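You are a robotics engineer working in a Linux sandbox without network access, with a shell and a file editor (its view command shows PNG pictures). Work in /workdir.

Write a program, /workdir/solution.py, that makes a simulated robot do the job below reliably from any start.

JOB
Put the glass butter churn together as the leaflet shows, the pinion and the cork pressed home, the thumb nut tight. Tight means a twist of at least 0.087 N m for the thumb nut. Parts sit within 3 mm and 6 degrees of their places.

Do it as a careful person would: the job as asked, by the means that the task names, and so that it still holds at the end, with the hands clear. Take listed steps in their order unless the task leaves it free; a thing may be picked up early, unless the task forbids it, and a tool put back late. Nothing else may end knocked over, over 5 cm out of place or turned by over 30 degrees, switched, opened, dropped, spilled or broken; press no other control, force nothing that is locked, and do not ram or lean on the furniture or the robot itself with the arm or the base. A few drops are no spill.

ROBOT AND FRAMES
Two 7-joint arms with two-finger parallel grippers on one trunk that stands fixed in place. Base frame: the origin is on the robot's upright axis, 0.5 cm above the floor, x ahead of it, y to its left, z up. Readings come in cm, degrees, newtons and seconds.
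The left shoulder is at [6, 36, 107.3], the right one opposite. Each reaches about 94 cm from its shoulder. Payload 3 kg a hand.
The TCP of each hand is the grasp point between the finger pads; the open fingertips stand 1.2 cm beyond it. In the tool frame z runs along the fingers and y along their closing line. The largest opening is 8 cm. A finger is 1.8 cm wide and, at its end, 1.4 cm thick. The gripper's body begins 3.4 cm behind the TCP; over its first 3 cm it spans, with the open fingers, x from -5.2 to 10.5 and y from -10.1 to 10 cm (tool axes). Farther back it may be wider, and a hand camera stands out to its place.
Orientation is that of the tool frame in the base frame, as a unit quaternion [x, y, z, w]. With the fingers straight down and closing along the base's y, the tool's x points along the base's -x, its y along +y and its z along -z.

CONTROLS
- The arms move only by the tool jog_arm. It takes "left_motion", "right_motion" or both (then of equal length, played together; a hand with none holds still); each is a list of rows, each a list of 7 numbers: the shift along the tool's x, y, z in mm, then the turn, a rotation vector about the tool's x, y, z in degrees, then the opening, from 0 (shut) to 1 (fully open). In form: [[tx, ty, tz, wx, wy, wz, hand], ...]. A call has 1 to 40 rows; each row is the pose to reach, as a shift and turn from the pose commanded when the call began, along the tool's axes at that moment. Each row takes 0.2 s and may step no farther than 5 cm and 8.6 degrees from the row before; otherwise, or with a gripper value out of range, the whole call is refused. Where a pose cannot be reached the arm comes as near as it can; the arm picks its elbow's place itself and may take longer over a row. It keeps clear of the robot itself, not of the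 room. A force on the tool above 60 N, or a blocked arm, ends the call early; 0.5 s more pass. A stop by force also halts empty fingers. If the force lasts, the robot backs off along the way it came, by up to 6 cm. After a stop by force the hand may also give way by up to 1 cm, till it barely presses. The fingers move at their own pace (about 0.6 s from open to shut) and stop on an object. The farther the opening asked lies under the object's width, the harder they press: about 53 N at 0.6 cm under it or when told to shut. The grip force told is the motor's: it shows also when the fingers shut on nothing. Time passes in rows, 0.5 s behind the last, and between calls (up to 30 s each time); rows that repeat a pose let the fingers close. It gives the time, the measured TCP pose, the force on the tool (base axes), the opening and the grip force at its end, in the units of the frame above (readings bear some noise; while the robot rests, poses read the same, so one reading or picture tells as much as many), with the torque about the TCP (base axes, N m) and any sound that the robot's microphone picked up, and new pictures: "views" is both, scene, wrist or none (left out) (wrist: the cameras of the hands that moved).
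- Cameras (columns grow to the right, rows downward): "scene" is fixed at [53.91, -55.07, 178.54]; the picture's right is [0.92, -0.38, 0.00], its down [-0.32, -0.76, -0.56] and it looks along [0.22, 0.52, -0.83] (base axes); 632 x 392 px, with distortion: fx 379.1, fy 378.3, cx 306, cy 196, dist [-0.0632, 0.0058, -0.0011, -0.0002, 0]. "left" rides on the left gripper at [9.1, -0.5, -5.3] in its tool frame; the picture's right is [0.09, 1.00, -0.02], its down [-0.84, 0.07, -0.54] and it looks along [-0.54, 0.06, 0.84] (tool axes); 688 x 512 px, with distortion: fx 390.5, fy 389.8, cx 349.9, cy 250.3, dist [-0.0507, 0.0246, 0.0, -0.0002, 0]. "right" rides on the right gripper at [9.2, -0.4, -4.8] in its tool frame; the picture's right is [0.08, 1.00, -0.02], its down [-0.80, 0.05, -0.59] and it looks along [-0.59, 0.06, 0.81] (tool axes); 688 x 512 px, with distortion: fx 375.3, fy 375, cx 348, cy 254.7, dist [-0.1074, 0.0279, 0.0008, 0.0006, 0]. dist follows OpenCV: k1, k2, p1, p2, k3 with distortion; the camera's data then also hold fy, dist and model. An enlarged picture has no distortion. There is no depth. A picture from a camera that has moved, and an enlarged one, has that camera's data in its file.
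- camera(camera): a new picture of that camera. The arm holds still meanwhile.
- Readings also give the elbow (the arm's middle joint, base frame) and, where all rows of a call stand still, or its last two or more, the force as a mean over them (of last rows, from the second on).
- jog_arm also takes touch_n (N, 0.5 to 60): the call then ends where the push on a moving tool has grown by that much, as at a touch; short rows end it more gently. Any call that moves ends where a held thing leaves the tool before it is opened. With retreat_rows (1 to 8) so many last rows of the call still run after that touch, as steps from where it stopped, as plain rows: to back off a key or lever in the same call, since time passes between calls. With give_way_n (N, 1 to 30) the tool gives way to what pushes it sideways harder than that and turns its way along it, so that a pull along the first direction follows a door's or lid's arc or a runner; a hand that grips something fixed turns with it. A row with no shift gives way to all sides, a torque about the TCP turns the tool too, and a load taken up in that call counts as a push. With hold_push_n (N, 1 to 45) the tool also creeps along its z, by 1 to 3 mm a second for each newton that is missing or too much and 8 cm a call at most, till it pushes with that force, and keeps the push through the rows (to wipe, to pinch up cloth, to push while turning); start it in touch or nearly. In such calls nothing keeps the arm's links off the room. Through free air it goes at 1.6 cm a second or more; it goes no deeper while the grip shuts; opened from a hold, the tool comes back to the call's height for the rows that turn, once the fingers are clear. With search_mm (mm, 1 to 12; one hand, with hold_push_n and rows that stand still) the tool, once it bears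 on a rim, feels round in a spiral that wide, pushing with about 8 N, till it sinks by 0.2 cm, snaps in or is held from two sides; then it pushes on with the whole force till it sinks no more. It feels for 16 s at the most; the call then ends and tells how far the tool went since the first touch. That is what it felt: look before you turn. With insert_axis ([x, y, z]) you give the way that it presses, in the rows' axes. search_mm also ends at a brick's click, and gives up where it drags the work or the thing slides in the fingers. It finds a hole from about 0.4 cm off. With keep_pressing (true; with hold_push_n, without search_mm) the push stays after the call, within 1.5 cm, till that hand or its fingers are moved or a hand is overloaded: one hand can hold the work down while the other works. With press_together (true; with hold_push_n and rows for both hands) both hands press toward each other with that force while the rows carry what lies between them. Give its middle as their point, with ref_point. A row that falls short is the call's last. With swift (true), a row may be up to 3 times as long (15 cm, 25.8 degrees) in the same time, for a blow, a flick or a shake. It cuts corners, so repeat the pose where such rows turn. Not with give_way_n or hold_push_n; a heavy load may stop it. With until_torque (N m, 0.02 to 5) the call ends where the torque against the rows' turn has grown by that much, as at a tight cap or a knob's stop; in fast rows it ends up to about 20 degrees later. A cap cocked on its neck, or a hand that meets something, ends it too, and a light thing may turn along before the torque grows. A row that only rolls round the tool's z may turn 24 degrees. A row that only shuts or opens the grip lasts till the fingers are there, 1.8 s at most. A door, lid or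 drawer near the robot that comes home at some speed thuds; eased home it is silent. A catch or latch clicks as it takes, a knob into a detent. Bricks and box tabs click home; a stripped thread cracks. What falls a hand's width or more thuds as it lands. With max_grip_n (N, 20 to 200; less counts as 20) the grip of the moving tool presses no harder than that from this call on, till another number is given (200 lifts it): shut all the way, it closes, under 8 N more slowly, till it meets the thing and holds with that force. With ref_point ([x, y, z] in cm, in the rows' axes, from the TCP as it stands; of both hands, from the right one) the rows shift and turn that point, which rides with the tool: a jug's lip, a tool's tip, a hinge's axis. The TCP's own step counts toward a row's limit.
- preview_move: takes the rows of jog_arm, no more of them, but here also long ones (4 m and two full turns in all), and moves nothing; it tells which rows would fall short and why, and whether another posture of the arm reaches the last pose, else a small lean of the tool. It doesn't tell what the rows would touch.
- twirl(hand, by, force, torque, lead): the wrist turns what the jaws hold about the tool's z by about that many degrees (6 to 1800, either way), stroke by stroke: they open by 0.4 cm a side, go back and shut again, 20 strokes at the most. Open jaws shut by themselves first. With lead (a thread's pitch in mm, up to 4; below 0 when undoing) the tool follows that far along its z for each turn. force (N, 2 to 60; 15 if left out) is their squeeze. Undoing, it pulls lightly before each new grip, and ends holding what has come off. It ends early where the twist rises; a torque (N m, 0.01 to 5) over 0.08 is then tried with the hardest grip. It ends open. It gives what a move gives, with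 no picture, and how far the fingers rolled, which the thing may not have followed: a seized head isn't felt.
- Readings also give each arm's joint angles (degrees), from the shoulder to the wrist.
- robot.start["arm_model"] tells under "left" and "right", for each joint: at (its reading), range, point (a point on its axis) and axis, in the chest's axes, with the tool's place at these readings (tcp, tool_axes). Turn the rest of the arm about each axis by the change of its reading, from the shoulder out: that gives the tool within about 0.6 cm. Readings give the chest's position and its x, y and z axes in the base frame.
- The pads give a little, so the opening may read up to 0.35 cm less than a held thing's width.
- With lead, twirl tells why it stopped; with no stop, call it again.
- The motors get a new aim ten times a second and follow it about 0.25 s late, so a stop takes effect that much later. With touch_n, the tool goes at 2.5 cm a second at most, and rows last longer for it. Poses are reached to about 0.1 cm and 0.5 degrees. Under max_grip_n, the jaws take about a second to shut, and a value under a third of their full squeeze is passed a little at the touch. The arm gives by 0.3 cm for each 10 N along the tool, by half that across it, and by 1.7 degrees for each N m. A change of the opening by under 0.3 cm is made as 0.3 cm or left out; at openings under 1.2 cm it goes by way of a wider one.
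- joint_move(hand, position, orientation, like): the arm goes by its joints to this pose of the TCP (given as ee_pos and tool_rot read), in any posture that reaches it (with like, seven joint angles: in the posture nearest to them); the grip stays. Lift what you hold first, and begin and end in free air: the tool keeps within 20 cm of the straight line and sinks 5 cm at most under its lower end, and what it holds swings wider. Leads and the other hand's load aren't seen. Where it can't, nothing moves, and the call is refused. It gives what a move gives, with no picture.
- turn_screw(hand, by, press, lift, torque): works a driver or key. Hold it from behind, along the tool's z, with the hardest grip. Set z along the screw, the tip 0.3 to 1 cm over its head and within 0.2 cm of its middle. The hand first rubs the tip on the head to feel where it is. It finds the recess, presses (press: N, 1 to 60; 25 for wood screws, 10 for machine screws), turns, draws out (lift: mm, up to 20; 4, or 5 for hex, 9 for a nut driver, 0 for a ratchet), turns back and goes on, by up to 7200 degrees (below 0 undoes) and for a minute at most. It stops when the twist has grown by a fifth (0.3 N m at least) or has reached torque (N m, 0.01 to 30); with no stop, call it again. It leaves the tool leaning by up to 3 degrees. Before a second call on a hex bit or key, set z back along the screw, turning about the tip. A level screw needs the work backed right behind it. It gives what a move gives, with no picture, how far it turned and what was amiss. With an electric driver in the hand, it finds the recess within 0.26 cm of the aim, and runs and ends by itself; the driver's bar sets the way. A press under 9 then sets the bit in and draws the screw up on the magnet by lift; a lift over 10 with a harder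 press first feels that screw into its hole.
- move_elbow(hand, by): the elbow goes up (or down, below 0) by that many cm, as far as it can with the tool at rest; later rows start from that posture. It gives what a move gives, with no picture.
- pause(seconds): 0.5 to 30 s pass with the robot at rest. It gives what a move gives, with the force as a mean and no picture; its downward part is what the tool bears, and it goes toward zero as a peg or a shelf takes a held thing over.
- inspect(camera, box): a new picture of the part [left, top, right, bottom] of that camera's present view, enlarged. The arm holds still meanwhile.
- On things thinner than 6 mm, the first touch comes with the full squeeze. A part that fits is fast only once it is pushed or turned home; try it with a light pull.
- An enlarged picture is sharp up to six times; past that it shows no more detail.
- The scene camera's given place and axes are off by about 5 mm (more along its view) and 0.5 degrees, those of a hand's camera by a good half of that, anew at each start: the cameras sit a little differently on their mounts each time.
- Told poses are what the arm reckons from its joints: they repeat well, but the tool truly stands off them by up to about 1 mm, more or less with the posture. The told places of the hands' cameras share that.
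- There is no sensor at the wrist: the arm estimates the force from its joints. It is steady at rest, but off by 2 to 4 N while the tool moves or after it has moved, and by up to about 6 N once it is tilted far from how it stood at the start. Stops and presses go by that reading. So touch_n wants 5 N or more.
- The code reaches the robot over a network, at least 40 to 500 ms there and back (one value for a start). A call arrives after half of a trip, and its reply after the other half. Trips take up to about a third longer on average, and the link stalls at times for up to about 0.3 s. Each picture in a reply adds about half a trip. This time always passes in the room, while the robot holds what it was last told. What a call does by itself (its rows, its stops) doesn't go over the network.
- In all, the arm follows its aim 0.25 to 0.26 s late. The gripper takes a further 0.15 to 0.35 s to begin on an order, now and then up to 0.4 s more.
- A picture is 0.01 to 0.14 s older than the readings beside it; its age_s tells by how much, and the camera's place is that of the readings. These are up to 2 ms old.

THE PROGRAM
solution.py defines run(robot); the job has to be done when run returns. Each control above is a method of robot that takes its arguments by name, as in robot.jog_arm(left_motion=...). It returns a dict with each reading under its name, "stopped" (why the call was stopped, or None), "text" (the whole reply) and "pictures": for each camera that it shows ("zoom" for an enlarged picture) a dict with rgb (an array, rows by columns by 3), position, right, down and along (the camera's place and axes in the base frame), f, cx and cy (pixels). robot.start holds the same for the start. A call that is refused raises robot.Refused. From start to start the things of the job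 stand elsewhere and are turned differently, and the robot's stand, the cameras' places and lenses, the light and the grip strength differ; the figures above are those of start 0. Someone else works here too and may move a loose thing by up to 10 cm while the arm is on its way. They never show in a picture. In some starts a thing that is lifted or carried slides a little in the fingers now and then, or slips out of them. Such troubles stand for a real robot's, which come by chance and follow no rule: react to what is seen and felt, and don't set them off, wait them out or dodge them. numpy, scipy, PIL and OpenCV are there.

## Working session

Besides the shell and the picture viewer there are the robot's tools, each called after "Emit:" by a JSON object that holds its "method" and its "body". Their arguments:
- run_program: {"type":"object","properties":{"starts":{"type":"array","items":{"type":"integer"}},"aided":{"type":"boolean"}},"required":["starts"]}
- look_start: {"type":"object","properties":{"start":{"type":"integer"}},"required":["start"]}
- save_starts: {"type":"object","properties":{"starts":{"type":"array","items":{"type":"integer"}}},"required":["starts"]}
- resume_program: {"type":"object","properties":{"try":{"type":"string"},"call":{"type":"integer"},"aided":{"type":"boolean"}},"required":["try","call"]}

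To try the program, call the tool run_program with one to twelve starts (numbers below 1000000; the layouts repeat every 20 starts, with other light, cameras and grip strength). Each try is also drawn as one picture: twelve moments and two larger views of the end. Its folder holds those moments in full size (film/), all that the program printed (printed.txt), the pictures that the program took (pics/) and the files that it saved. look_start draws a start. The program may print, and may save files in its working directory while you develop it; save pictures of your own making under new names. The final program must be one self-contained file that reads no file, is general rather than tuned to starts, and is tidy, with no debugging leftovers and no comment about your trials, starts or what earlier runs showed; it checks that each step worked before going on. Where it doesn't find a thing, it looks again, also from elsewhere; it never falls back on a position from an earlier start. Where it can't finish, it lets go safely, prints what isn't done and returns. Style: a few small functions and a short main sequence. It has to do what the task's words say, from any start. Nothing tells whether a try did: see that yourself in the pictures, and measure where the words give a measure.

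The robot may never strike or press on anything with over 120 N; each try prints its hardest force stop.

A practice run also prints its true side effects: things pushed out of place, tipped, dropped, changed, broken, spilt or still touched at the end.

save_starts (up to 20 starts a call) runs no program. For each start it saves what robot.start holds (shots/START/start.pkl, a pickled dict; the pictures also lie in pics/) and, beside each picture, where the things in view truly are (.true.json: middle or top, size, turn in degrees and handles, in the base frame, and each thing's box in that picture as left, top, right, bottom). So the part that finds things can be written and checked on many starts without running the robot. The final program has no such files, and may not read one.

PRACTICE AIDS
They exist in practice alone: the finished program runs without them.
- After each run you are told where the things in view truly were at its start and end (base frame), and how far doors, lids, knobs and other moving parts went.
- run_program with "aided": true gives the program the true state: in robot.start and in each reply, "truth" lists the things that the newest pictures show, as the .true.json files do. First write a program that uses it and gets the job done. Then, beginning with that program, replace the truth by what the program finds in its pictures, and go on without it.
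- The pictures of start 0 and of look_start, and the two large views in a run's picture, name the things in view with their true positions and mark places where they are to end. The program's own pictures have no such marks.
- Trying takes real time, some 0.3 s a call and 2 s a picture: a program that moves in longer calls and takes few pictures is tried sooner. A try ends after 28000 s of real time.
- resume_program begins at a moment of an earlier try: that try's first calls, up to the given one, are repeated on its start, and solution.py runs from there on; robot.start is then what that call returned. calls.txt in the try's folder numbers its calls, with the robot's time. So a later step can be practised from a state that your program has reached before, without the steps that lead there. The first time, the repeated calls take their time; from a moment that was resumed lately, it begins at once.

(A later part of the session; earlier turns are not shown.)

View /tmp/a.png

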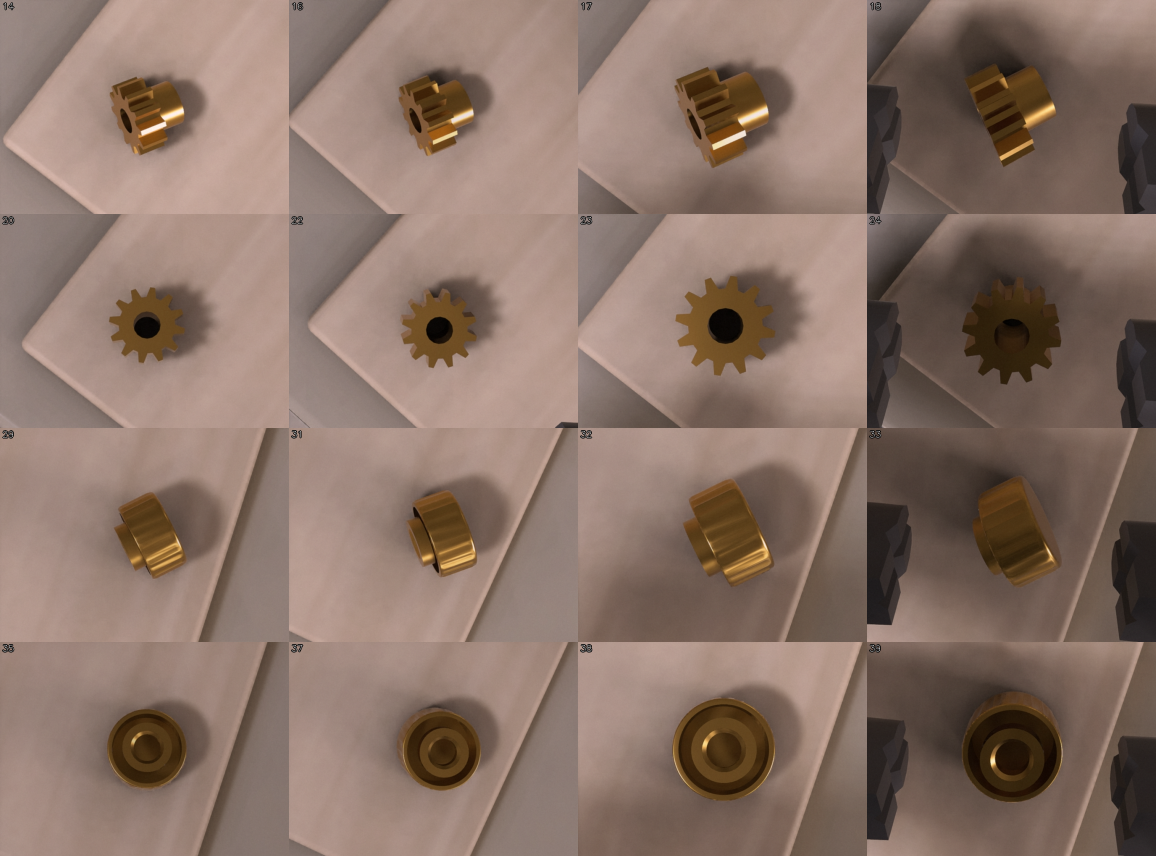

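```bash
cd /workdir && wc -l src/*.py dev/*.py && cat src/10_things.py
```

```text
  208 src/10_things.py
  283 src/20_vision.py
  165 src/30_hand.py
  180 src/40_bench.py
  355 src/50_job.py
   48 dev/ba.py
   45 dev/base.py
   63 dev/base2.py
    5 dev/build.py
   33 dev/collect.py
   13 dev/ed.py
   47 dev/gba.py
   19 dev/head.py
    6 dev/lib.py
   93 dev/log.py
   41 dev/meas.py
   12 dev/mont.py
   22 dev/rec.py
    5 dev/resume.py
    8 dev/show.py
   27 dev/viz.py
 1678 total
"""Put the glass butter churn together: paddle, lid, pinion, crank wheel, washer, thumb nut, cork.

Lengths are in cm and angles in degrees. Things are found by fitting edge models to the hand cameras'
pictures; the kit's size and the counter's height are measured anew at every start.
"""
from dataclasses import dataclass, field, replace
from functools import lru_cache

import cv2
import numpy as np
from scipy.spatial.transform import Rotation

UP = np.array([0.0, 0.0, 1.0])


class Trouble(Exception):
    """A step did not work, perhaps because a thing is missing, and can be tried again."""

    def __init__(self, message, missing=None):
        super().__init__(message)
        self.missing = missing


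class Impasse(Exception):
    """The job cannot go on."""


# ---------------------------------------------------------------- geometry

def norm(vectors):
    return np.linalg.norm(vectors, axis=-1)


def wrap(angle, period=360):
    return (angle + period / 2) % period - period / 2


def bearing(vector):
    return np.degrees(np.arctan2(vector[1], vector[0]))


def level(angle):
    """Horizontal unit vectors at these bearings."""
    angle = np.radians(angle)
    return np.stack([np.cos(angle), np.sin(angle), 0 * angle], axis=-1)


def at_height(point, z):
    return np.array([point[0], point[1], z])


def turn(rotvec):
    return Rotation.from_rotvec(rotvec, degrees=True).as_matrix()


def turn_vector(matrix):
    return Rotation.from_matrix(matrix).as_rotvec(degrees=True)


def attitude(heading, lean):
    """Tool axes: fingers closing level, leaning from straight down toward the heading, camera ahead."""
    return turn(UP * heading) @ turn([0, -lean, 0]) @ np.diag([1.0, -1.0, -1.0])


# ---------------------------------------------------------------- the kit

@dataclass
class Shape:
    """A thing at its nominal size, upright on its foot."""
    drums: tuple = ()   # solid cylinders: (radius, bottom, top, x of the axis)
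    rings: tuple = ()   # further circular edges: (radius, height, x of the axis)
    wires: tuple = ()   # further straight edges: (end, end)
    cores: tuple = ()   # cylinders that hide what is behind them, but show no edges
    bulk: tuple = ()    # further cylinders that a hand has to keep out of
    colour: str = ""
    patch: tuple = ()   # where the colour shows from above: (radius, height)
    yaws: tuple = (0,)  # turns about its axis that change its outline
    turns: tuple = ()   # turns that only move its stud or handle
    plain: str = ""     # a simpler shape to find it by at first
    found: float = 0.6  # the share of its edges that a picture has to show


def gear_wires(teeth, root, tip):
    corners = [level(360 * (tooth + part) / teeth) * radius + UP * 0.89 for tooth in range(teeth)
               for part, radius in ((0, root), (0.17, tip), (0.45, tip), (0.62, root))]
    return tuple(zip(corners, corners[1:] + corners[:1]))


def blade_wires():
    edges = [((3.6, -0.3, 8.4), (3.6, 0.3, 8.4))]
    edges += [((0.5, y, 8.4), (3.6, y, 8.4)) for y in (-0.3, 0.3)]
    return tuple(np.array(edge) @ turn(UP * angle) for edge in edges for angle in (0, 90, 180, 270))


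def pad_wires():
    tip = ((0.85, 4.2, 1.03), (0.85, 5.15, 1.03))
    return tuple(np.array(edge) * [1, side, 1] for edge in (*PAD_SEAMS, tip) for side in (-1, 1))


PAD_SEAMS = (((0.9, 4.93, -0.45), (0.9, 4.93, 0.9)), ((0.75, 4.81, -0.555), (-0.7, 4.81, -0.555)))
STUD, CORK_HOLE, HANDLE = 4.31, -3.0, 2.53
SHAPES = {
    "pads": Shape(wires=pad_wires()),
    "jar": Shape(rings=((4.9, 12.2, 0), (5.4, 13, 0), (5.35, 0.6, 0), (1.2, 3.2, 0), (0.9, 3.2, 0), (0.44, 2.5, 0)),
                 bulk=((5.8, 0, 13.16, 0),), found=0.48),
    "paddle": Shape(drums=((0.4, 8.5, 16.07, 0),), rings=((0.2, 16.4, 0),), wires=blade_wires(),
                    bulk=((3.7, 3, 8.5, 0), (0.4, 0, 16.4, 0)), colour="wood", patch=(0.55, 8.5),
                    yaws=range(0, 90, 4), plain="blades"),
    "blades": Shape(wires=blade_wires(), yaws=range(0, 90, 3)),
    "lid": Shape(drums=((5.7, 0, 1.35, 0), (1.205, 1.5, 3.12, 0), (0.9, 1.5, 3.12, STUD), (0.4, 3.12, 5.56, STUD)),
                 rings=((0.465, 3.12, 0), (0.728, 1.5, CORK_HOLE), (0.29, 5.78, STUD)), bulk=((0.4, 3, 5.8, STUD),),
                 colour="teal", patch=(5.0, 1.5), turns=range(0, 360, 3), plain="rim"),
    "rim": Shape(drums=((5.7, 0, 1.35, 0), (1.205, 1.5, 3.12, 0))),
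    "hole": Shape(rings=((0.728, 0, 0),), found=0.75),
    "stud": Shape(drums=((0.4, -1.0, -0.22, 0),), rings=((0.29, 0, 0),)),
    "pinion": Shape(drums=((0.752, 0.92, 1.83, 0),), rings=((0.443, 1.83, 0),), wires=gear_wires(12, 0.925, 1.235),
                    cores=((1.08, 0, 0.89, 0),), bulk=((1.24, 0, 0.9, 0),), colour="brass", patch=(0.65, 1.83),
                    yaws=range(0, 30, 5)),
    "wheel": Shape(drums=((0.905, 0.87, 1.29, 0), (0.32, 0.87, 3.5, HANDLE), (0.59, 3.95, 5.97, HANDLE)),
                   rings=((0.445, 1.29, 0), (0.3, 6.45, HANDLE)), wires=gear_wires(35, 2.975, 3.295),
                   cores=((3.15, 0, 0.87, 0),), bulk=((3.3, 0, 0.9, 0), (0.62, 3.5, 6.5, HANDLE)), colour="red",
                   patch=(2.4, 0.87), yaws=range(0, 10, 2), turns=tuple(np.arange(35) * 360 / 35), found=0.45),
    "washer": Shape(drums=((1.05, 0, 0.3, 0),), rings=((0.432, 0.3, 0),), colour="steel", patch=(0.75, 0.3),
                    found=0.72),
    "nut": Shape(drums=((1.3, 0.25, 1.55, 0),), rings=((1.25, 1.7, 0),), bulk=((1.3, 0, 1.72, 0),),
                 colour="brass", patch=(0.6, 1.72), found=0.72),
    "cork": Shape(drums=((1.095, 0.6, 1.95, 0),), rings=((0.895, 2.23, 0),), bulk=((1.1, 0, 2.23, 0),),
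                  colour="wood", patch=(0.6, 2.23)),
}


@dataclass
class Thing:
    """A shape, stretched to the kit's size, at a pose."""
    name: str
    foot: np.ndarray
    scale: np.ndarray
    axes: np.ndarray = field(default_factory=lambda: np.eye(3))

    @property
    def shape(self):
        return SHAPES[self.name]

    @property
    def yaw(self):
        return bearing(self.axes[:, 0])

    @property
    def tilt(self):
        return np.degrees(np.arccos(min(1, self.axes[2, 2])))

    def world(self, points):
        return self.foot + (np.asarray(points) * self.scale) @ self.axes.T

    def local(self, points):
        return (points - self.foot) @ self.axes / self.scale

    def nudged(self, step):
        """After a shift (3 numbers), a turn (3) and a relative growth in width and height (2)."""
        return Thing(self.name, self.foot + step[:3], self.scale * (1 + step[[6, 6, 7]]), turn(step[3:6]) @ self.axes)

    def swung(self, rotvec, pivot):
        """After a turn about a point."""
        return replace(self, foot=pivot + turn(rotvec) @ (self.foot - pivot), axes=turn(rotvec) @ self.axes)

    def cylinders(self):
        """Upright cylinders that hold the thing: rows of x, y, top, radius."""
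        return np.array([[*self.world([x, 0, top]), radius * self.scale[0]]
                         for radius, _, top, x in self.shape.drums + self.shape.bulk])

    def hull(self):
        """Points all round the thing."""
        return self.world(np.vstack([level(np.arange(0, 360, 30)) * radius + [x, 0, z]
                                     for radius, *ends, x in self.shape.drums + self.shape.bulk for z in ends]))


@dataclass
class Step:
    """How a part is taken and where it goes. Heights on the part and on its base are nominal."""
    side: str           # the hand that fits it
    rest: float         # the height of its foot over the counter as it is laid out
    grip: tuple         # x of the gripped axis, and the height that the fingertips come down to
    width: float        # the width there
    squeeze: float      # newtons
    base: str           # what it goes on
    seat: tuple         # x and height of its foot on the base
    entry: float        # the height on the base at which it has to be threaded on
    guide: str          # the thing by which that place is found
    mark: str = ""      # the shape that shows right at that place
    pressed: bool = False


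STEPS = {
    "paddle": Step("left", 1.0, (0, 14.0), 0.8, 40, "jar", (0, 1.0), 3.25, "jar"),
    "lid": Step("left", 1.0, (0, 1.75), 2.4, 60, "jar", (0, 12.15), 17.4, "paddle"),
    "pinion": Step("right", 1.0, (0, 0.3), 2.0, 60, "lid", (0, 3.25), 5.25, "lid", pressed=True),
    "wheel": Step("right", 2.0, (HANDLE, 3.9), 1.2, 50, "lid", (STUD, 3.12), 5.78, "lid", "stud"),
    "washer": Step("right", 2.0, (0, -0.7), 2.1, 30, "lid", (STUD, 4.43), 5.78, "wheel", "stud"),
    "nut": Step("right", 1.0, (0, 0.3), 2.55, 40, "lid", (STUD, 5.48), 5.78, "wheel", "stud"),
    "cork": Step("right", 1.2, (0, 0.85), 2.2, 60, "lid", (CORK_HOLE, 0.9), 1.5, "pinion", "hole", pressed=True),
}


def grip_point(part, lean):
    """Where the TCP goes to take a part."""
    step = STEPS[part.name]
    depth = 1.1 * np.cos(np.radians(lean)) + 0.9 * np.sin(np.radians(lean))
    return part.world([step.grip[0], 0, step.grip[1] + depth / part.scale[2]])
```

```bash
cd /workdir && cat src/20_vision.py src/30_hand.py
```

```text
# ---------------------------------------------------------------- seeing

# Ranges of log(red / green) and log(blue / green), less those of the surroundings.
COLOURS = {
    "teal": ((-1.5, -0.18), (-0.3, 0.5)),
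    "red": ((0.38, 3.0), (-0.45, 0.8)),
    "brass": ((0.04, 0.6), (-4.0, -0.38)),
    "wood": ((0.08, 0.42), (-0.65, -0.04)),
    "steel": ((-0.25, -0.025), (0.05, 0.45)),
}


def sample(image, pixels):
    """The image's values at these pixels; zero outside it."""
    flat = pixels.reshape(-1, 2).astype(np.float32)
    grid = np.pad(flat, ((0, -len(flat) % 1024), (0, 0))).reshape(-1, 1024, 2)
    values = cv2.remap(image, grid, None, cv2.INTER_LINEAR).reshape(-1, *image.shape[2:])
    return values[:len(flat)].reshape(pixels.shape[:-1] + image.shape[2:])


class View:
    """A hand camera's picture, with the camera's place corrected as the hand has found it to be."""

    def __init__(self, picture, hand):
        self.rgb = np.asarray(picture["rgb"], np.float32)
        self.size = np.array(self.rgb.shape[1::-1])
        self.focal = np.array([picture["f"], picture.get("fy", picture["f"])])
        self.middle = np.array([picture["cx"], picture["cy"]])
        self.dist = np.array(picture.get("dist", np.zeros(5)), float)
        self.tcp, self.tool, self.gap = hand.tcp, hand.axes, hand.gap
        told = np.column_stack([picture[key] for key in ("right", "down", "along")])
        twist = hand.axes @ hand.camera_turn @ hand.axes.T
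        self.eye = hand.tcp + twist @ (picture["position"] - hand.tcp) + hand.axes @ hand.camera_shift
        self.axes = twist @ told
        self.smooth = cv2.GaussianBlur(self.rgb, (0, 0), 1.0)

    def project(self, points):
        seen = (points - self.eye) @ self.axes
        flat = seen[..., :2] / np.maximum(seen[..., 2:], 0.1)
        square = np.minimum((flat ** 2).sum(-1, keepdims=True), 2)
        return self.middle + self.focal * flat * (1 + square * (self.dist[0] + square * self.dist[1]))

    def ray(self, pixel):
        flat = ((np.asarray(pixel) - self.middle) / self.focal).reshape(1, 1, 2)
        ray = self.axes @ np.append(cv2.undistortPoints(flat, np.eye(3), self.dist), 1)
        return ray / norm(ray)

    def density(self, point):
        """Pixels per cm at a point."""
        return self.focal[0] / max((point - self.eye) @ self.axes[:, 2], 3)

    def shows(self, points, border=3):
        pixels = self.project(points)
        return np.all((pixels > border) & (pixels < self.size - 1 - border), axis=-1)

    def mask(self, colour, window):
        """Where a colour stands out from the `window` pixels around it."""
        logs = np.log(self.smooth + 6)
        hue = logs - logs[..., [1]]
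        small = np.clip(128 + 100 * hue[4::8, 4::8], 0, 255).astype(np.uint8)
        half = int(np.clip(window / 16, 3, 40))
        around = cv2.medianBlur(np.pad(small, ((half, half), (half, half), (0, 0)), "reflect"), 2 * half + 1)
        hue -= (cv2.resize(around[half:-half, half:-half], tuple(self.size)) - 127.5) / 100
        low, high = np.transpose(COLOURS[colour])
        return np.all((hue[..., ::2] > low) & (hue[..., ::2] < high), axis=-1).astype(np.float32)

    @lru_cache(maxsize=4)
    def grain(self, blur):
        """Each pixel's edge direction as a vector of the doubled angle, up to 1 long at a clear edge."""
        image = cv2.GaussianBlur(self.rgb, (0, 0), blur)
        dy, dx = np.gradient(image * blur, axis=(0, 1))
        xx, yy, xy = (dx * dx).sum(-1), (dy * dy).sum(-1), (dx * dy).sum(-1)
        return (np.dstack([xx - yy, 2 * xy]) / (xx + yy + 12)[..., None]).astype(np.float32)


def behind_thing(points, eye, thing):
    """Which points a thing's drums hide from the eye."""
    start = thing.local(points)
    way = thing.local(eye) - start
    hidden = np.zeros(len(points), bool)
    for radius, bottom, top, x in thing.shape.drums + thing.shape.cores:
        enter = np.maximum((bottom + 0.02 - start[:, 2]) / way[:, 2], 0)
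        leave = (top - 0.02 - start[:, 2]) / way[:, 2]
        off = start[:, :2] - [x, 0]
        nearest = np.clip(-(off * way[:, :2]).sum(1) / (norm(way[:, :2]) ** 2 + 1e-9), enter, leave)
        hidden |= (enter < leave) & (norm(off + nearest[:, None] * way[:, :2]) < radius - 0.004)
    return hidden


def behind_fingers(points, view):
    start = (points - view.tcp) @ view.tool
    way = (view.eye - points) @ view.tool + 1e-9
    hidden = np.zeros(len(points), bool)
    for box in (((-1.05, -0.06, -1.3), (1.0, 1.45, 1.3)), ((-1.2, 0.5, -4), (1.25, 2.5, -0.5))):
        for side in (-1, 1):
            times = ((np.array(box) + [0, view.gap / 2, 0])[:, None] * [1, side, 1] - start) / way
            hidden |= np.maximum(times.min(0).max(1), 0) < times.max(0).min(1)
    return hidden


def edge_points(shape, eye, spacing, most):
    """Points on a shape's edges as the eye would see them, and the edges' directions there."""
    circles, wires, points, ways = list(shape.rings), list(shape.wires), [], []
    for radius, bottom, top, x in shape.drums:
        circles += [(radius, top, x), (radius, bottom, x)]
        off = eye[:2] - [x, 0]
        if norm(off) > 1.5 * radius:
            spread = np.degrees(np.arccos(radius / norm(off)))
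            sides = level(bearing(off) + np.array([-spread, spread])) * radius + [x, 0, 0]
            wires += [(side + UP * bottom, side + UP * top) for side in sides]
    for radius, z, x in circles:
        angles = np.linspace(0, 360, int(np.clip(6.3 * radius / spacing, 12, most)), endpoint=False)
        points.append(level(angles) * radius + [x, 0, z])
        ways.append(level(angles + 90))
    starts, ends = np.reshape(wires, (-1, 2, 3)).transpose(1, 0, 2)
    counts = np.ceil(norm(np.cross(ends - starts, eye - ends)) / norm(eye - ends) / spacing - 0.3)
    wire, place = np.nonzero(np.arange(counts.max(initial=0)) < counts[:, None])
    spans = (ends - starts)[wire]
    points.append(starts[wire] + ((place + 0.5) / counts[wire])[:, None] * spans)
    return np.vstack(points), np.vstack(ways + [spans / norm(spans)[:, None]])


def outline(thing, view, spacing, others=(), most=120):
    """A thing's unhidden edge points, in its own frame, and the edges' normals in the picture."""
    points, ways = edge_points(thing.shape, thing.local(view.eye), spacing, most)
    world = thing.world(points)
    hidden = behind_fingers(world, view) & (thing.name != "pads")
    for body in (thing, *others):
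        hidden |= behind_thing(world, view.eye, body)
    along = (view.project(thing.world(points + 0.01 * ways)) - view.project(world))[~hidden]
    return points[~hidden], along[:, ::-1] * [1, -1] / (norm(along)[:, None] + 1e-9)


def agreement(edges, normals):
    nx, ny = normals.T
    return edges[..., 0] * (nx * nx - ny * ny) + edges[..., 1] * 2 * nx * ny


def edge_match(view, grain, thing, shifts, others):
    """How many of the thing's edge points agree with the picture after each of these shifts, and out of how many."""
    points, normals = outline(thing, view, 0.25, others, most=24)
    if len(points) < 8:
        return np.zeros(len(shifts)), 8
    edges = sample(grain, view.project(thing.world(points) + shifts[:, None]))
    return agreement(edges, normals).sum(1), len(points)


def colour_match(view, thing, shifts):
    """How much of the thing's colour shows where it should after each of these shifts."""
    if not thing.shape.colour:
        return np.ones(len(shifts))
    radius, z = thing.shape.patch
    patch = thing.world(level(np.arange(0, 360, 30)) * radius + UP * z)
    mask = view.mask(thing.shape.colour, 6 * thing.cylinders()[:, 3].max() * view.density(thing.foot))
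    return sample(mask, view.project(patch + shifts[:, None])).mean(1)


def search(view, guess, radius, step, yaws=(0,), count=1, others=()):
    """The best matches for a thing on a level grid around a guess, each at least 2 cm from the better ones."""
    ticks = np.arange(-round(radius / step), round(radius / step) + 1) * step
    shifts = np.stack(np.meshgrid(ticks, ticks, [0.0]), -1).reshape(-1, 3)
    shifts = shifts[norm(shifts) < radius + step / 2]
    colours = colour_match(view, guess, shifts) if radius > 3 else np.zeros(len(shifts))
    likely = np.argsort(-colours)[:2000 if len(yaws) > 1 else None]
    shifts, grain = shifts[likely], view.grain(max(0.7, round(0.4 * step * view.density(guess.foot), 1)))
    turned = [replace(guess, axes=guess.axes @ turn(UP * yaw)) for yaw in yaws]
    agreeing, totals = zip(*(edge_match(view, grain, thing, shifts, others) for thing in turned))
    scores = 0.4 * colours[likely] + np.array(agreeing) / np.mean(totals)
    found = []
    for _ in range(count):
        yaw, place = np.unravel_index(scores.argmax(), scores.shape)
        found.append(replace(turned[yaw], foot=guess.foot + shifts[place]))
        scores[:, norm(shifts - shifts[place]) < 2] = -9
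    return found


def nearest_edges(view, pixels, normals, reach):
    """For each pixel, how far along its normal the picture's edge lies, and how clear that is (0 to 1)."""
    offsets = np.arange(-reach - 2, reach + 2.1, 0.5)
    profile = sample(view.smooth, pixels[:, None] + offsets[:, None] * normals[:, None])
    slope, offsets = norm(profile[:, 4:] - profile[:, :-4]) / 2, offsets[3:-3]
    before, here, after = slope[:, :-2], slope[:, 1:-1], slope[:, 2:]
    merit = np.sqrt(here) * (here >= before) * (here > after) * np.exp(-0.7 * (offsets / reach) ** 2)
    best = (np.arange(len(pixels)), merit.argmax(1))
    fraction = (after - before)[best] / np.maximum(2 * (2 * here - before - after)[best], 1e-6)
    clear = (merit[best] > 0) * here[best] ** 2 / (here[best] ** 2 + 4)
    return offsets[best[1]] + 0.5 * np.clip(fraction, -0.5, 0.5), clear


def shown_outline(view, thing, border, others):
    """The part of a thing's outline that lies in the picture, with its pixels."""
    points, normals = outline(thing, view, 5 / view.density(thing.foot), others)
    shown = view.shows(thing.world(points), border)
    return points[shown], normals[shown], view.project(thing.world(points[shown]))


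def edge_errors(view, thing, reach, others):
    """The distances from a thing's edges to the picture's, how clear those are, and how a nudge moves them."""
    points, normals, pixels = shown_outline(view, thing, reach + 3, others)
    if len(points) < 8:
        return np.zeros(1), np.zeros(1), np.zeros((1, 8))
    slopes = [((view.project(thing.nudged(step).world(points)) - pixels) * normals).sum(1) * 1e3
              for step in np.eye(8) / 1e3]
    return *nearest_edges(view, pixels, normals, reach), np.column_stack(slopes)


def evidence(view, thing, others=()):
    """The share of a thing's outline that the picture shows."""
    reach = np.round(2 * max(1.3, 0.03 * view.density(thing.foot))) / 2 + 0.5
    points, normals, pixels = shown_outline(view, thing, reach + 3, others)
    if len(points) < 8:
        return 0
    distance, clear = nearest_edges(view, pixels, normals, reach)
    edges = sample(view.grain(1.3), pixels + distance[:, None] * normals)
    return np.mean((clear > 0.4) & (agreement(edges, normals) > 0.6 * norm(edges)))


def freedom(place=1.0, height=0.05, tilt=0.0, yaw=10.0, width=0.0, tallness=0.0):
    """How far a fit may take each of a thing's numbers from the guess."""
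    return np.array([place, place, height, tilt, tilt, yaw, width, tallness]) + 1e-6


def fit(views, guess, spread, others=(), reach=8):
    """Pulls a thing's edges onto the pictures'. Gives the thing and the share of its edges that are there."""
    step = np.zeros(8)
    for reach in np.ceil(np.geomspace(reach, 1.9, 6)):
        errors = [edge_errors(view, guess.nudged(step), reach, others) for view in views]
        distance, clear, slopes = map(np.concatenate, zip(*errors))
        change = np.zeros(8)
        for tolerance in reach * np.array([1, 0.5, 0.35, 0.3]):
            weights = 0.3 * clear / (1 + ((distance - slopes @ change) / tolerance) ** 2) ** 2
            normal = (slopes.T * weights) @ slopes + np.diag(spread ** -2)
            change = np.linalg.solve(normal, (slopes.T * weights) @ distance - step / spread ** 2)
        step += change
    return guess.nudged(step), np.mean([evidence(view, guess.nudged(step), others) for view in views])


def place_pads(views, pads):
    """Shifts the finger pads to where the pictures go from their black to the fingers' white."""
    ticks = np.arange(-1.4, 1.41, 0.08)
    shifts = np.stack(np.meshgrid(ticks, ticks, ticks), -1).reshape(-1, 1, 3)
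    score = -0.05 * norm(shifts[:, 0]) ** 2
    for view, side in zip(views, (-1, 1)):
        seams = np.vstack([np.linspace(*seam, 8) for seam in PAD_SEAMS]) * [1, side, 1]
        light = np.log(view.smooth.mean(-1) + 30)
        inner, outer = (pads.world(seams + [0, side * off, 0]) + shifts for off in (-0.07, 0.07))
        contrast = sample(light, view.project(outer)) - sample(light, view.project(inner))
        score += np.where(view.shows(inner) & view.shows(outer), np.minimum(contrast, 0.5), 0.25).mean(1)
    return replace(pads, foot=pads.foot + shifts[score.argmax(), 0])


def recognise(view, guess, slack, spread, others=()):
    """Finds a thing up to `slack` away from a guess, at any turn, and fits it."""
    reach = np.clip(0.15 * view.density(guess.foot), 5, 14)
    plain = replace(guess, name=guess.shape.plain or guess.name)
    rough = search(view, plain, slack, max(slack / 12, 0.05), plain.shape.yaws, others=others)[0]
    if guess.shape.turns:
        rough = replace(fit([view], rough, spread, others, reach)[0], name=guess.name)
        rough = search(view, rough, 0, 0.25, guess.shape.turns, others=others)[0]
    if guess.name == "paddle":   # it can lean in its socket, which the blades hardly show
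        blades, grain = rough.world([0, 0, 8.4]), view.grain(0.04 * view.density(rough.world([0, 0, 16])))
        rough = replace(rough, name=guess.name).swung(np.degrees(np.cross(rough.axes[:, 2], UP)), blades)
        leaning = [rough.swung([x, y, 0], blades) for x in range(-5, 6) for y in range(-5, 6) if x * x + y * y < 27]
        rough = max(leaning, key=lambda thing: np.divide(*edge_match(view, grain, thing, np.zeros((1, 3)), others)))
    return fit([view], rough, spread, others, reach)


def rough_lid(views):
    """The lid's place and size, from its patch of colour in two or more pictures."""
    sights = []
    for view in views:
        mask = cv2.morphologyEx(view.mask("teal", 600).astype(np.uint8), cv2.MORPH_OPEN, np.ones((5, 5)))
        outlines = cv2.findContours(mask, cv2.RETR_EXTERNAL, cv2.CHAIN_APPROX_NONE)[0]
        discs = [(cv2.contourArea(cv2.convexHull(line)), *cv2.minEnclosingCircle(line)) for line in outlines]
        discs = [(area, middle) for area, middle, radius in discs if radius > 25 and area > 2.4 * radius ** 2]
        if discs:
            area, middle = max(discs)
            sights.append((view, np.eye(3) - np.outer(view.ray(middle), view.ray(middle)), np.sqrt(area / np.pi)))
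    if len(sights) < 2:
        return None
    top = np.linalg.solve(sum(across for _, across, _ in sights), sum(across @ view.eye for view, across, _ in sights))
    width = np.median([radius / view.density(top) for view, _, radius in sights]) / 5.7
    return Thing("lid", top - UP * 1.2, np.array([width, width, 1])) if 0.7 < width < 1.35 else None
# ---------------------------------------------------------------- a hand and its camera

@lru_cache
def gripper_points(opening):
    """Points that fill the fingers, the gripper, its camera and the wrist, in the tool frame."""
    y = opening / 2
    blocks = (((-0.9, 0.9), (y, y + 1.4), (-0.6, 1.1)), ((-1.1, 1.1), (y + 0.3, y + 2), (-1.9, -1)),
              ((-1.1, 1.1), (y + 0.3, y + 2.6), (-3.4, -2.3)), ((-2, 2), (0, 10.3), (-4, -3.4)),
              ((-2.8, 2.8), (0, 10.3), (-9, -5)), ((-5.2, -3.2), (0, 1.6), (-8, -4)),
              ((3.5, 6.5), (0, 2), (-6, -5)), ((7.2, 10.8), (0, 2.4), (-5, -3.4)), ((-4.5, 4.5), (0, 4.5), (-14, -10)))
    grids = [np.meshgrid(*(np.linspace(a, b, int(b - a) + 2) for a, b in block)) for block in blocks]
    half = np.vstack([np.reshape(grid, (3, -1)).T for grid in grids])
    return np.vstack([half, half * [1, -1, 1]])


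POSTURE = [-110, 45, 115, 130, -55, 55, -145]   # elbow out, and every joint far from the ends of its range


class Hand:
    """One arm. It keeps the last readings (tcp, axes, gap) and the pose it was sent to (aim, heading, lean)."""

    def __init__(self, robot, side):
        self.robot, self.side, self.snaps = robot, side, 0
        self.outward = 1 if side == "left" else -1
        self.shoulder = np.add(robot.start["chest position"], [6, 36 * self.outward, 0])
        self.read(robot.start)
        self.heading, self.opening = 180 * self.outward, min(self.gap, 8)
        self.accept_pose()
        self.camera_turn, self.camera_shift = np.eye(3), np.zeros(3)
        self.lens = self.look()
        self.hold = self.origin = None

    def read(self, reply):
        self.reply = reply
        self.tcp = np.array(reply[self.side + "_ee_pos"], float)
        self.axes = Rotation.from_quat(reply[self.side + "_tool_rot"]).as_matrix()
        self.gap = reply[self.side + "_finger_gap"]
        self.snaps += any(line.startswith("heard") and "snap" in line for line in reply["text"].splitlines())

    def accept_pose(self):
        """Takes the measured pose as the commanded one."""
        self.aim, self.aim_axes = self.tcp, self.axes
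        self.heading += wrap(bearing(self.axes[:, 1]) + 90 - self.heading)
        self.lean = np.degrees(np.arcsin(self.axes[2, 0]))

    def facing(self, point):
        return bearing(point - self.shoulder)

    def spare_reach(self, point, heading, lean):
        """How much farther the wrist could be from the shoulder at this pose."""
        along = attitude(heading, lean)[:, 2]
        wrist = point - 20.7 * along - self.shoulder
        return 71.9 - np.hypot(wrist @ along, norm(np.cross(wrist, along)) - 8.8)

    def headings(self, point, lean):
        """The headings that the wrist can take over a point."""
        return self.facing(point) + self.outward * (np.arange(-40, 76, 5) if lean > 10 else np.arange(-25, 286, 5))

    @property
    def held(self):
        """The thing in the fingers, in the base frame (`hold` has it in the tool's)."""
        return self.hold and replace(self.hold, foot=self.tcp + self.axes @ self.hold.foot,
                                     axes=self.axes @ self.hold.axes)

    @held.setter
    def held(self, thing):
        self.hold = thing and replace(thing, foot=(thing.foot - self.tcp) @ self.axes, axes=self.axes.T @ thing.axes)

    def row(self, point, axes, opening):
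        shift, spin = (point - self.aim) @ self.aim_axes * 10, turn_vector(self.aim_axes.T @ axes)
        return [float(value) for value in (*shift, *spin, opening / 8)]

    def jog(self, rows, **options):
        self.read(self.robot.jog_arm(**{self.side + "_motion": rows}, **options))
        return self.reply["stopped"]

    def move(self, point, heading=None, lean=None, step=3.0, **options):
        """Moves on a straight line, `step` cm a row. Gives the reason if it was stopped on the way."""
        start = np.array([*self.aim, self.heading, self.lean])
        goal = np.array([*point, self.heading if heading is None else heading, self.lean if lean is None else lean])
        count = max(norm((goal - start)[:3]) / step, norm((goal - start)[3:]) / 7.5, 1)
        stations = np.linspace(start, goal, int(np.ceil(count)) + 1)[1:]
        for leg in np.array_split(stations, len(stations) // 40 + 1):
            stopped = self.jog([self.row(at[:3], attitude(*at[3:]), self.opening) for at in leg], **options)
            if stopped:
                self.heading = min(leg, key=lambda at: norm(at[:3] - self.tcp)
                                   + norm(turn_vector(self.axes.T @ attitude(*at[3:]))))[3]
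                self.accept_pose()
                return stopped
            self.aim, (self.heading, self.lean) = leg[-1, :3], leg[-1, 3:]
            self.aim_axes = attitude(self.heading, self.lean)
        if not options and norm(self.aim - self.tcp) > 0.5:
            self.accept_pose()
        return None

    def rest_at(self, point):
        """Goes to a point in free air and takes an easy posture there."""
        orientation = Rotation.from_matrix(attitude(0, 35)).as_quat().tolist()
        try:
            self.read(self.robot.joint_move(hand=self.side, position=point.tolist(), orientation=orientation,
                                            like=POSTURE))
            self.heading = 0
            self.accept_pose()
        except self.robot.Refused:
            self.move(point, 0, 35)

    def settle(self, within):
        """Works off the error that the joints' friction leaves at the TCP, or at the foot of what is held."""
        offset = self.hold.foot if self.hold else np.zeros(3)
        for _ in range(6):
            error = self.aim - self.tcp + (self.aim_axes - self.axes) @ offset
            skew = turn_vector(self.aim_axes @ self.axes.T)
            if norm(skew) > 5 or norm(error) > 0.8:
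                self.accept_pose()
                raise Trouble(f"the {self.side} hand does not get to its place")
            if norm(skew) > 0.8:
                self.jog([self.row(2 * self.aim - self.tcp, turn(skew) @ self.aim_axes, self.opening)])
            elif norm(error * [1, 1, 0.4]) > within:
                self.jog([self.row(self.aim + 0.8 * error, self.aim_axes, self.opening)])
            else:
                return

    def grip(self, opening, **options):
        self.opening = min(opening, 8)
        self.jog([self.row(self.aim, self.aim_axes, self.opening)] * 2, **options)

    def press(self, force, dwell=7, spin=0):
        """Presses straight down for `dwell` rows and turns by `spin` under that force. The push stays on."""
        angles = np.r_[np.zeros(dwell), np.linspace(0, spin, int(abs(spin) / 7) + 2)[1:]]
        stopped = self.jog([self.row(self.aim, turn(UP * angle) @ self.aim_axes, self.opening) for angle in angles],
                           hold_push_n=force, insert_axis=(-UP @ self.aim_axes).tolist())
        self.heading += spin
        self.aim_axes = turn(UP * spin) @ self.aim_axes
        if stopped:
            self.accept_pose()

    def loosen(self, opening):
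        """Opens the fingers, which ends any push on what they held."""
        self.grip(opening)
        self.accept_pose()

    def look(self):
        return View(self.robot.camera(camera=self.side)["pictures"][self.side], self)

    def zoom(self, points, margin):
        """An enlarged picture of these points and a margin around them."""
        lens = self.lens
        points = lens.tcp + (points - self.tcp) @ self.axes @ lens.tool.T
        pixels, margin = lens.project(points), margin * lens.density(points.mean(0))
        low, high = np.clip([pixels.min(0) - margin, pixels.max(0) + margin], 0, lens.size)
        half = lens.size / 2 * np.clip(max((high - low) / lens.size), 1 / 6, 0.99)
        middle = np.clip((low + high) / 2, half, lens.size - half)
        box = [int(edge) for edge in (*(middle - half), *(middle + half))]
        return View(self.robot.inspect(camera=self.side, box=box)["pictures"]["zoom"], self)

    def calibrate(self):
        """Corrects the camera's told place by where it sees the open finger pads."""
        self.grip(8)
        pads = Thing("pads", self.tcp, np.ones(3), self.axes)
        views = [self.zoom(pads.world([[0.4, 4.8 * side, 0]]), 2) for side in (-1, 1)]
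        seen, share = fit(views, place_pads(views, pads), freedom(0.5, 0.5, 0.1, 0.3), reach=12)
        if share > 0.8:
            self.camera_turn, self.camera_shift = seen.axes.T @ self.axes, (self.tcp - seen.foot) @ seen.axes
            self.lens = self.look()
        return share > 0.8
```

```bash
cd /workdir && cat src/40_bench.py
```

```text
# ---------------------------------------------------------------- the bench

# Places on the counter to look at: x, and y toward the hand's own side.
STATIONS = ((70, 26), (70, 8), (73, 42), (80, 24), (60, 32), (70, -8), (80, 6), (60, 12), (70, 56))


class Bench:
    """Where the things were last seen, and how a hand looks at them and gets about among them."""

    def __init__(self, robot):
        self.hands = {side: Hand(robot, side) for side in ("left", "right")}
        self.working = self.hands["left"]
        self.things, self.fitted, self.screwed = {}, [], 0
        self.counter, self.scale = None, np.ones(3)
        self.ceiling = min(hand.tcp[2] for hand in self.hands.values()) - 3

    def cylinders(self, without=None):
        return np.vstack([np.zeros((0, 4))] + [thing.cylinders() for name, thing in self.things.items()
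                                               if name != without])

    def lowest(self, hand, point, heading, lean, margin):
        """The lowest height of the TCP over a point at which the hand and its load clear everything."""
        if self.counter is None:
            return self.ceiling
        body = np.vstack([gripper_points(round(hand.gap, 1))] + ([hand.hold.hull()] if hand.hold else []))
        body = body @ attitude(heading, lean).T + at_height(point, 0)
        radii = np.zeros(len(body))
        if hand.hold:
            body = np.vstack([body, at_height(point, 0) + attitude(heading, lean) @ hand.hold.foot])
            radii = np.append(radii, hand.hold.cylinders()[:, 3].max())
        posts = self.cylinders()
        near = norm(body[:, None, :2] - posts[:, :2]) < radii[:, None] + posts[:, 3] + margin
        ground = np.where(near, posts[:, 2], 0).max(1, initial=self.counter + 2.2)
        return (ground - body[:, 2]).max() + margin / 2

    def travel(self, hand, point, heading, lean):
        """Goes over the things to a point, or to as near above it as is clear."""
        start, goal = np.array([*hand.aim, hand.heading, hand.lean]), np.array([*point, heading, lean])
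        span = norm((goal - start)[:2]) + norm((goal - start)[3:]) / 5
        height = max(self.lowest(hand, at[:3], *at[3:], 1.2 if span < 10 else 3.5)
                     for at in np.linspace(start, goal, int(span / 1.5) + 2))
        end = at_height(point, max(point[2], self.lowest(hand, point, heading, lean, 1.2)))
        stopped = hand.aim[2] < height - 0.05 and hand.move(at_height(hand.aim, height))
        stopped = stopped or hand.move(at_height(end, max(height, end[2])), heading, lean)
        stopped = stopped or end[2] < height - 0.05 and hand.move(end)
        if stopped or norm(hand.tcp - end) > 2:
            raise Trouble(f"the {hand.side} hand did not arrive: {stopped or 'out of reach'}")

    def park(self, hand):
        point = np.array([58, 36 * hand.outward, self.ceiling])
        if norm((hand.aim - point)[:2]) > 1:
            if self.things:
                self.travel(hand, point, 0, 35)
            hand.rest_at(point)

    def engage(self, side):
        """Gives a hand, with the other one out of its way."""
        if self.working.side != side:
            self.park(self.working)
            self.working = self.hands[side]
        return self.working

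    def note(self, thing):
        """Keeps a thing's pose. If it belongs to the closed churn, the rest of that goes along."""
        if thing.name in self.fitted[1:]:
            old, axis = self.things[thing.name], self.things["lid"].foot
            spin = {"lid": thing.yaw - old.yaw, "wheel": bearing(thing.foot - axis) - bearing(old.foot - axis)}
            for name in ["jar"] + self.fitted:
                self.things[name] = self.things[name].swung(UP * spin.get(thing.name, 0), old.foot)
                self.things[name].foot += at_height(thing.foot - old.foot, 0)
        self.things[thing.name] = thing

    def glance(self, hand, guess, slack, spread):
        """Looks for a thing near a guess from where the hand is. Gives the thing, or None, and the picture."""
        turned = [replace(guess, axes=guess.axes @ turn(UP * yaw)).hull() for yaw in (0, 90, 180, 270)]
        view = hand.zoom(np.vstack(turned), slack + 0.2)
        others = [thing for thing in (hand.held, *self.things.values()) if thing and thing.name != guess.name]
        seen, share = recognise(view, guess, slack, spread, others)
        return seen if share > guess.shape.found else None, view

    def spot(self, hand, view, name):
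        """Tries the likeliest places for a thing in a wide picture."""
        heights = [self.things[name].foot[2]] if name in self.things else []
        for rest in () if name in self.fitted else (STEPS[name].rest, 1, 0) if name in STEPS else (0,):
            if all(abs(self.counter + rest * self.scale[2] - height) > 0.4 for height in heights):
                heights.append(self.counter + rest * self.scale[2])
        for height in heights:
            middle = Thing(name, at_height(view.eye, height), self.scale)
            for guess in search(view, middle, 28, 0.25, middle.shape.yaws, count=3):
                in_view = view.shows(guess.hull()) & ~behind_fingers(guess.hull(), view)
                if in_view.mean() > 0.6 and colour_match(view, guess, np.zeros((1, 3)))[0] > 0.2:
                    seen = self.glance(hand, guess, 1.0, freedom(height=0.3))[0]
                    if seen:
                        return seen
        return None

    def overlook(self, hand, place):
        """A wide picture, from high up, with a place on the counter near its middle."""
        heading, lens = hand.facing(place), hand.lens
        to_base = attitude(heading, 40) @ lens.tool.T
        ahead = to_base @ (lens.eye - lens.tcp + 28 * lens.ray(lens.size * [0.5, 0.42]))
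        point = at_height(place - ahead, self.ceiling)
        self.travel(hand, point + level(heading) * min(hand.spare_reach(point, heading, 40) - 2, 0), heading, 40)
        return hand.look()

    def scan(self, hand, name, others=()):
        """Looks for a thing, and for others on the way, from one place after another."""
        missing, places = [name, *others], [np.array([x, y * hand.outward, 0]) for x, y in STATIONS]
        if name in self.things:
            last = self.things[name].foot
            places = [last] + sorted(places, key=lambda place: norm((place - last)[:2]))
        for place in places:
            view = self.overlook(hand, place)
            for seen in filter(None, [self.spot(hand, view, wanted) for wanted in missing]):
                self.note(seen)
                missing.remove(seen.name)
            if not missing:
                return
        if name in missing:
            raise Impasse(f"could not find the {name}")

    def behold(self, hand, name, point, heading, lean, spread, slack=1.0):
        """Looks closely at a thing, with the TCP at a point or above it."""
        self.travel(hand, point, heading, lean)
        seen, view = self.glance(hand, self.things[name], slack, spread)
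        if not seen:
            raise Trouble(f"the {name} is not where it was", missing=name)
        self.note(seen)
        return view

    def examine(self, hand, name, heading, lean, spread):
        """Measures a loose part from two sides, the second with the fingers over it, and checks that it lies still."""
        views, places = [], []
        for back in (4, 0):
            point = grip_point(self.things[name], lean) - level(heading) * back + UP * (2 + back / 2)
            views.append(self.behold(hand, name, point, heading, lean, spread))
            places.append(grip_point(self.things[name], lean))
        if norm((places[1] - places[0])[:2]) > 0.3:
            raise Trouble(f"the {name} does not lie still")
        self.note(fit(views, self.things[name], spread)[0])
        return self.things[name]

    def find_lid(self):
        """Calibrates the cameras and finds the lid, and so roughly the counter's height and the kit's size."""
        left, right = self.hands.values()
        for hand in (right, left):
            calibrated = hand.calibrate()
            self.park(hand)
            if not (calibrated or hand.calibrate()):
                raise Impasse(f"the {hand.side} camera does not see its fingers")
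        views = []
        for x, y in STATIONS:
            views.append(self.overlook(left, np.array([x, y, 0])))
            lid = rough_lid(views[-3:])
            lid = lid and self.glance(left, fit(views[-3:], lid, freedom(height=1, width=0.1))[0], 0.6,
                                      freedom(width=0.05, tallness=0.05))[0]
            if lid:
                return self.take_measure(lid)
        raise Impasse("could not find the lid")

    def survey(self):
        """Finds the jar, and measures the counter's height and the kit's size on the lid and the paddle."""
        left = self.hands["left"]
        if "paddle" not in self.things:
            self.find_lid()
            self.scan(left, "paddle", ["jar"])
        if "jar" not in self.things:
            self.scan(self.engage("right"), "jar")
        for name, spread in (("lid", freedom(height=0.5, width=0.01, tallness=0.05)),
                             ("paddle", freedom(height=0.03, tallness=0.03))):
            self.take_measure(self.examine(self.engage("left"), name, left.facing(self.things[name].foot), 35, spread))

    def take_measure(self, part):
        """Takes the kit's size and the counter's height from a part that stands on its board."""
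        self.scale, self.counter = part.scale, part.foot[2] - STEPS[part.name].rest * part.scale[2]
        self.ceiling = self.counter + 25
        self.note(part)
        for name, thing in self.things.items():
            rest = STEPS[name].rest if name in STEPS else 0
            thing.scale, thing.foot = self.scale, at_height(thing.foot, self.counter + rest * self.scale[2])
```

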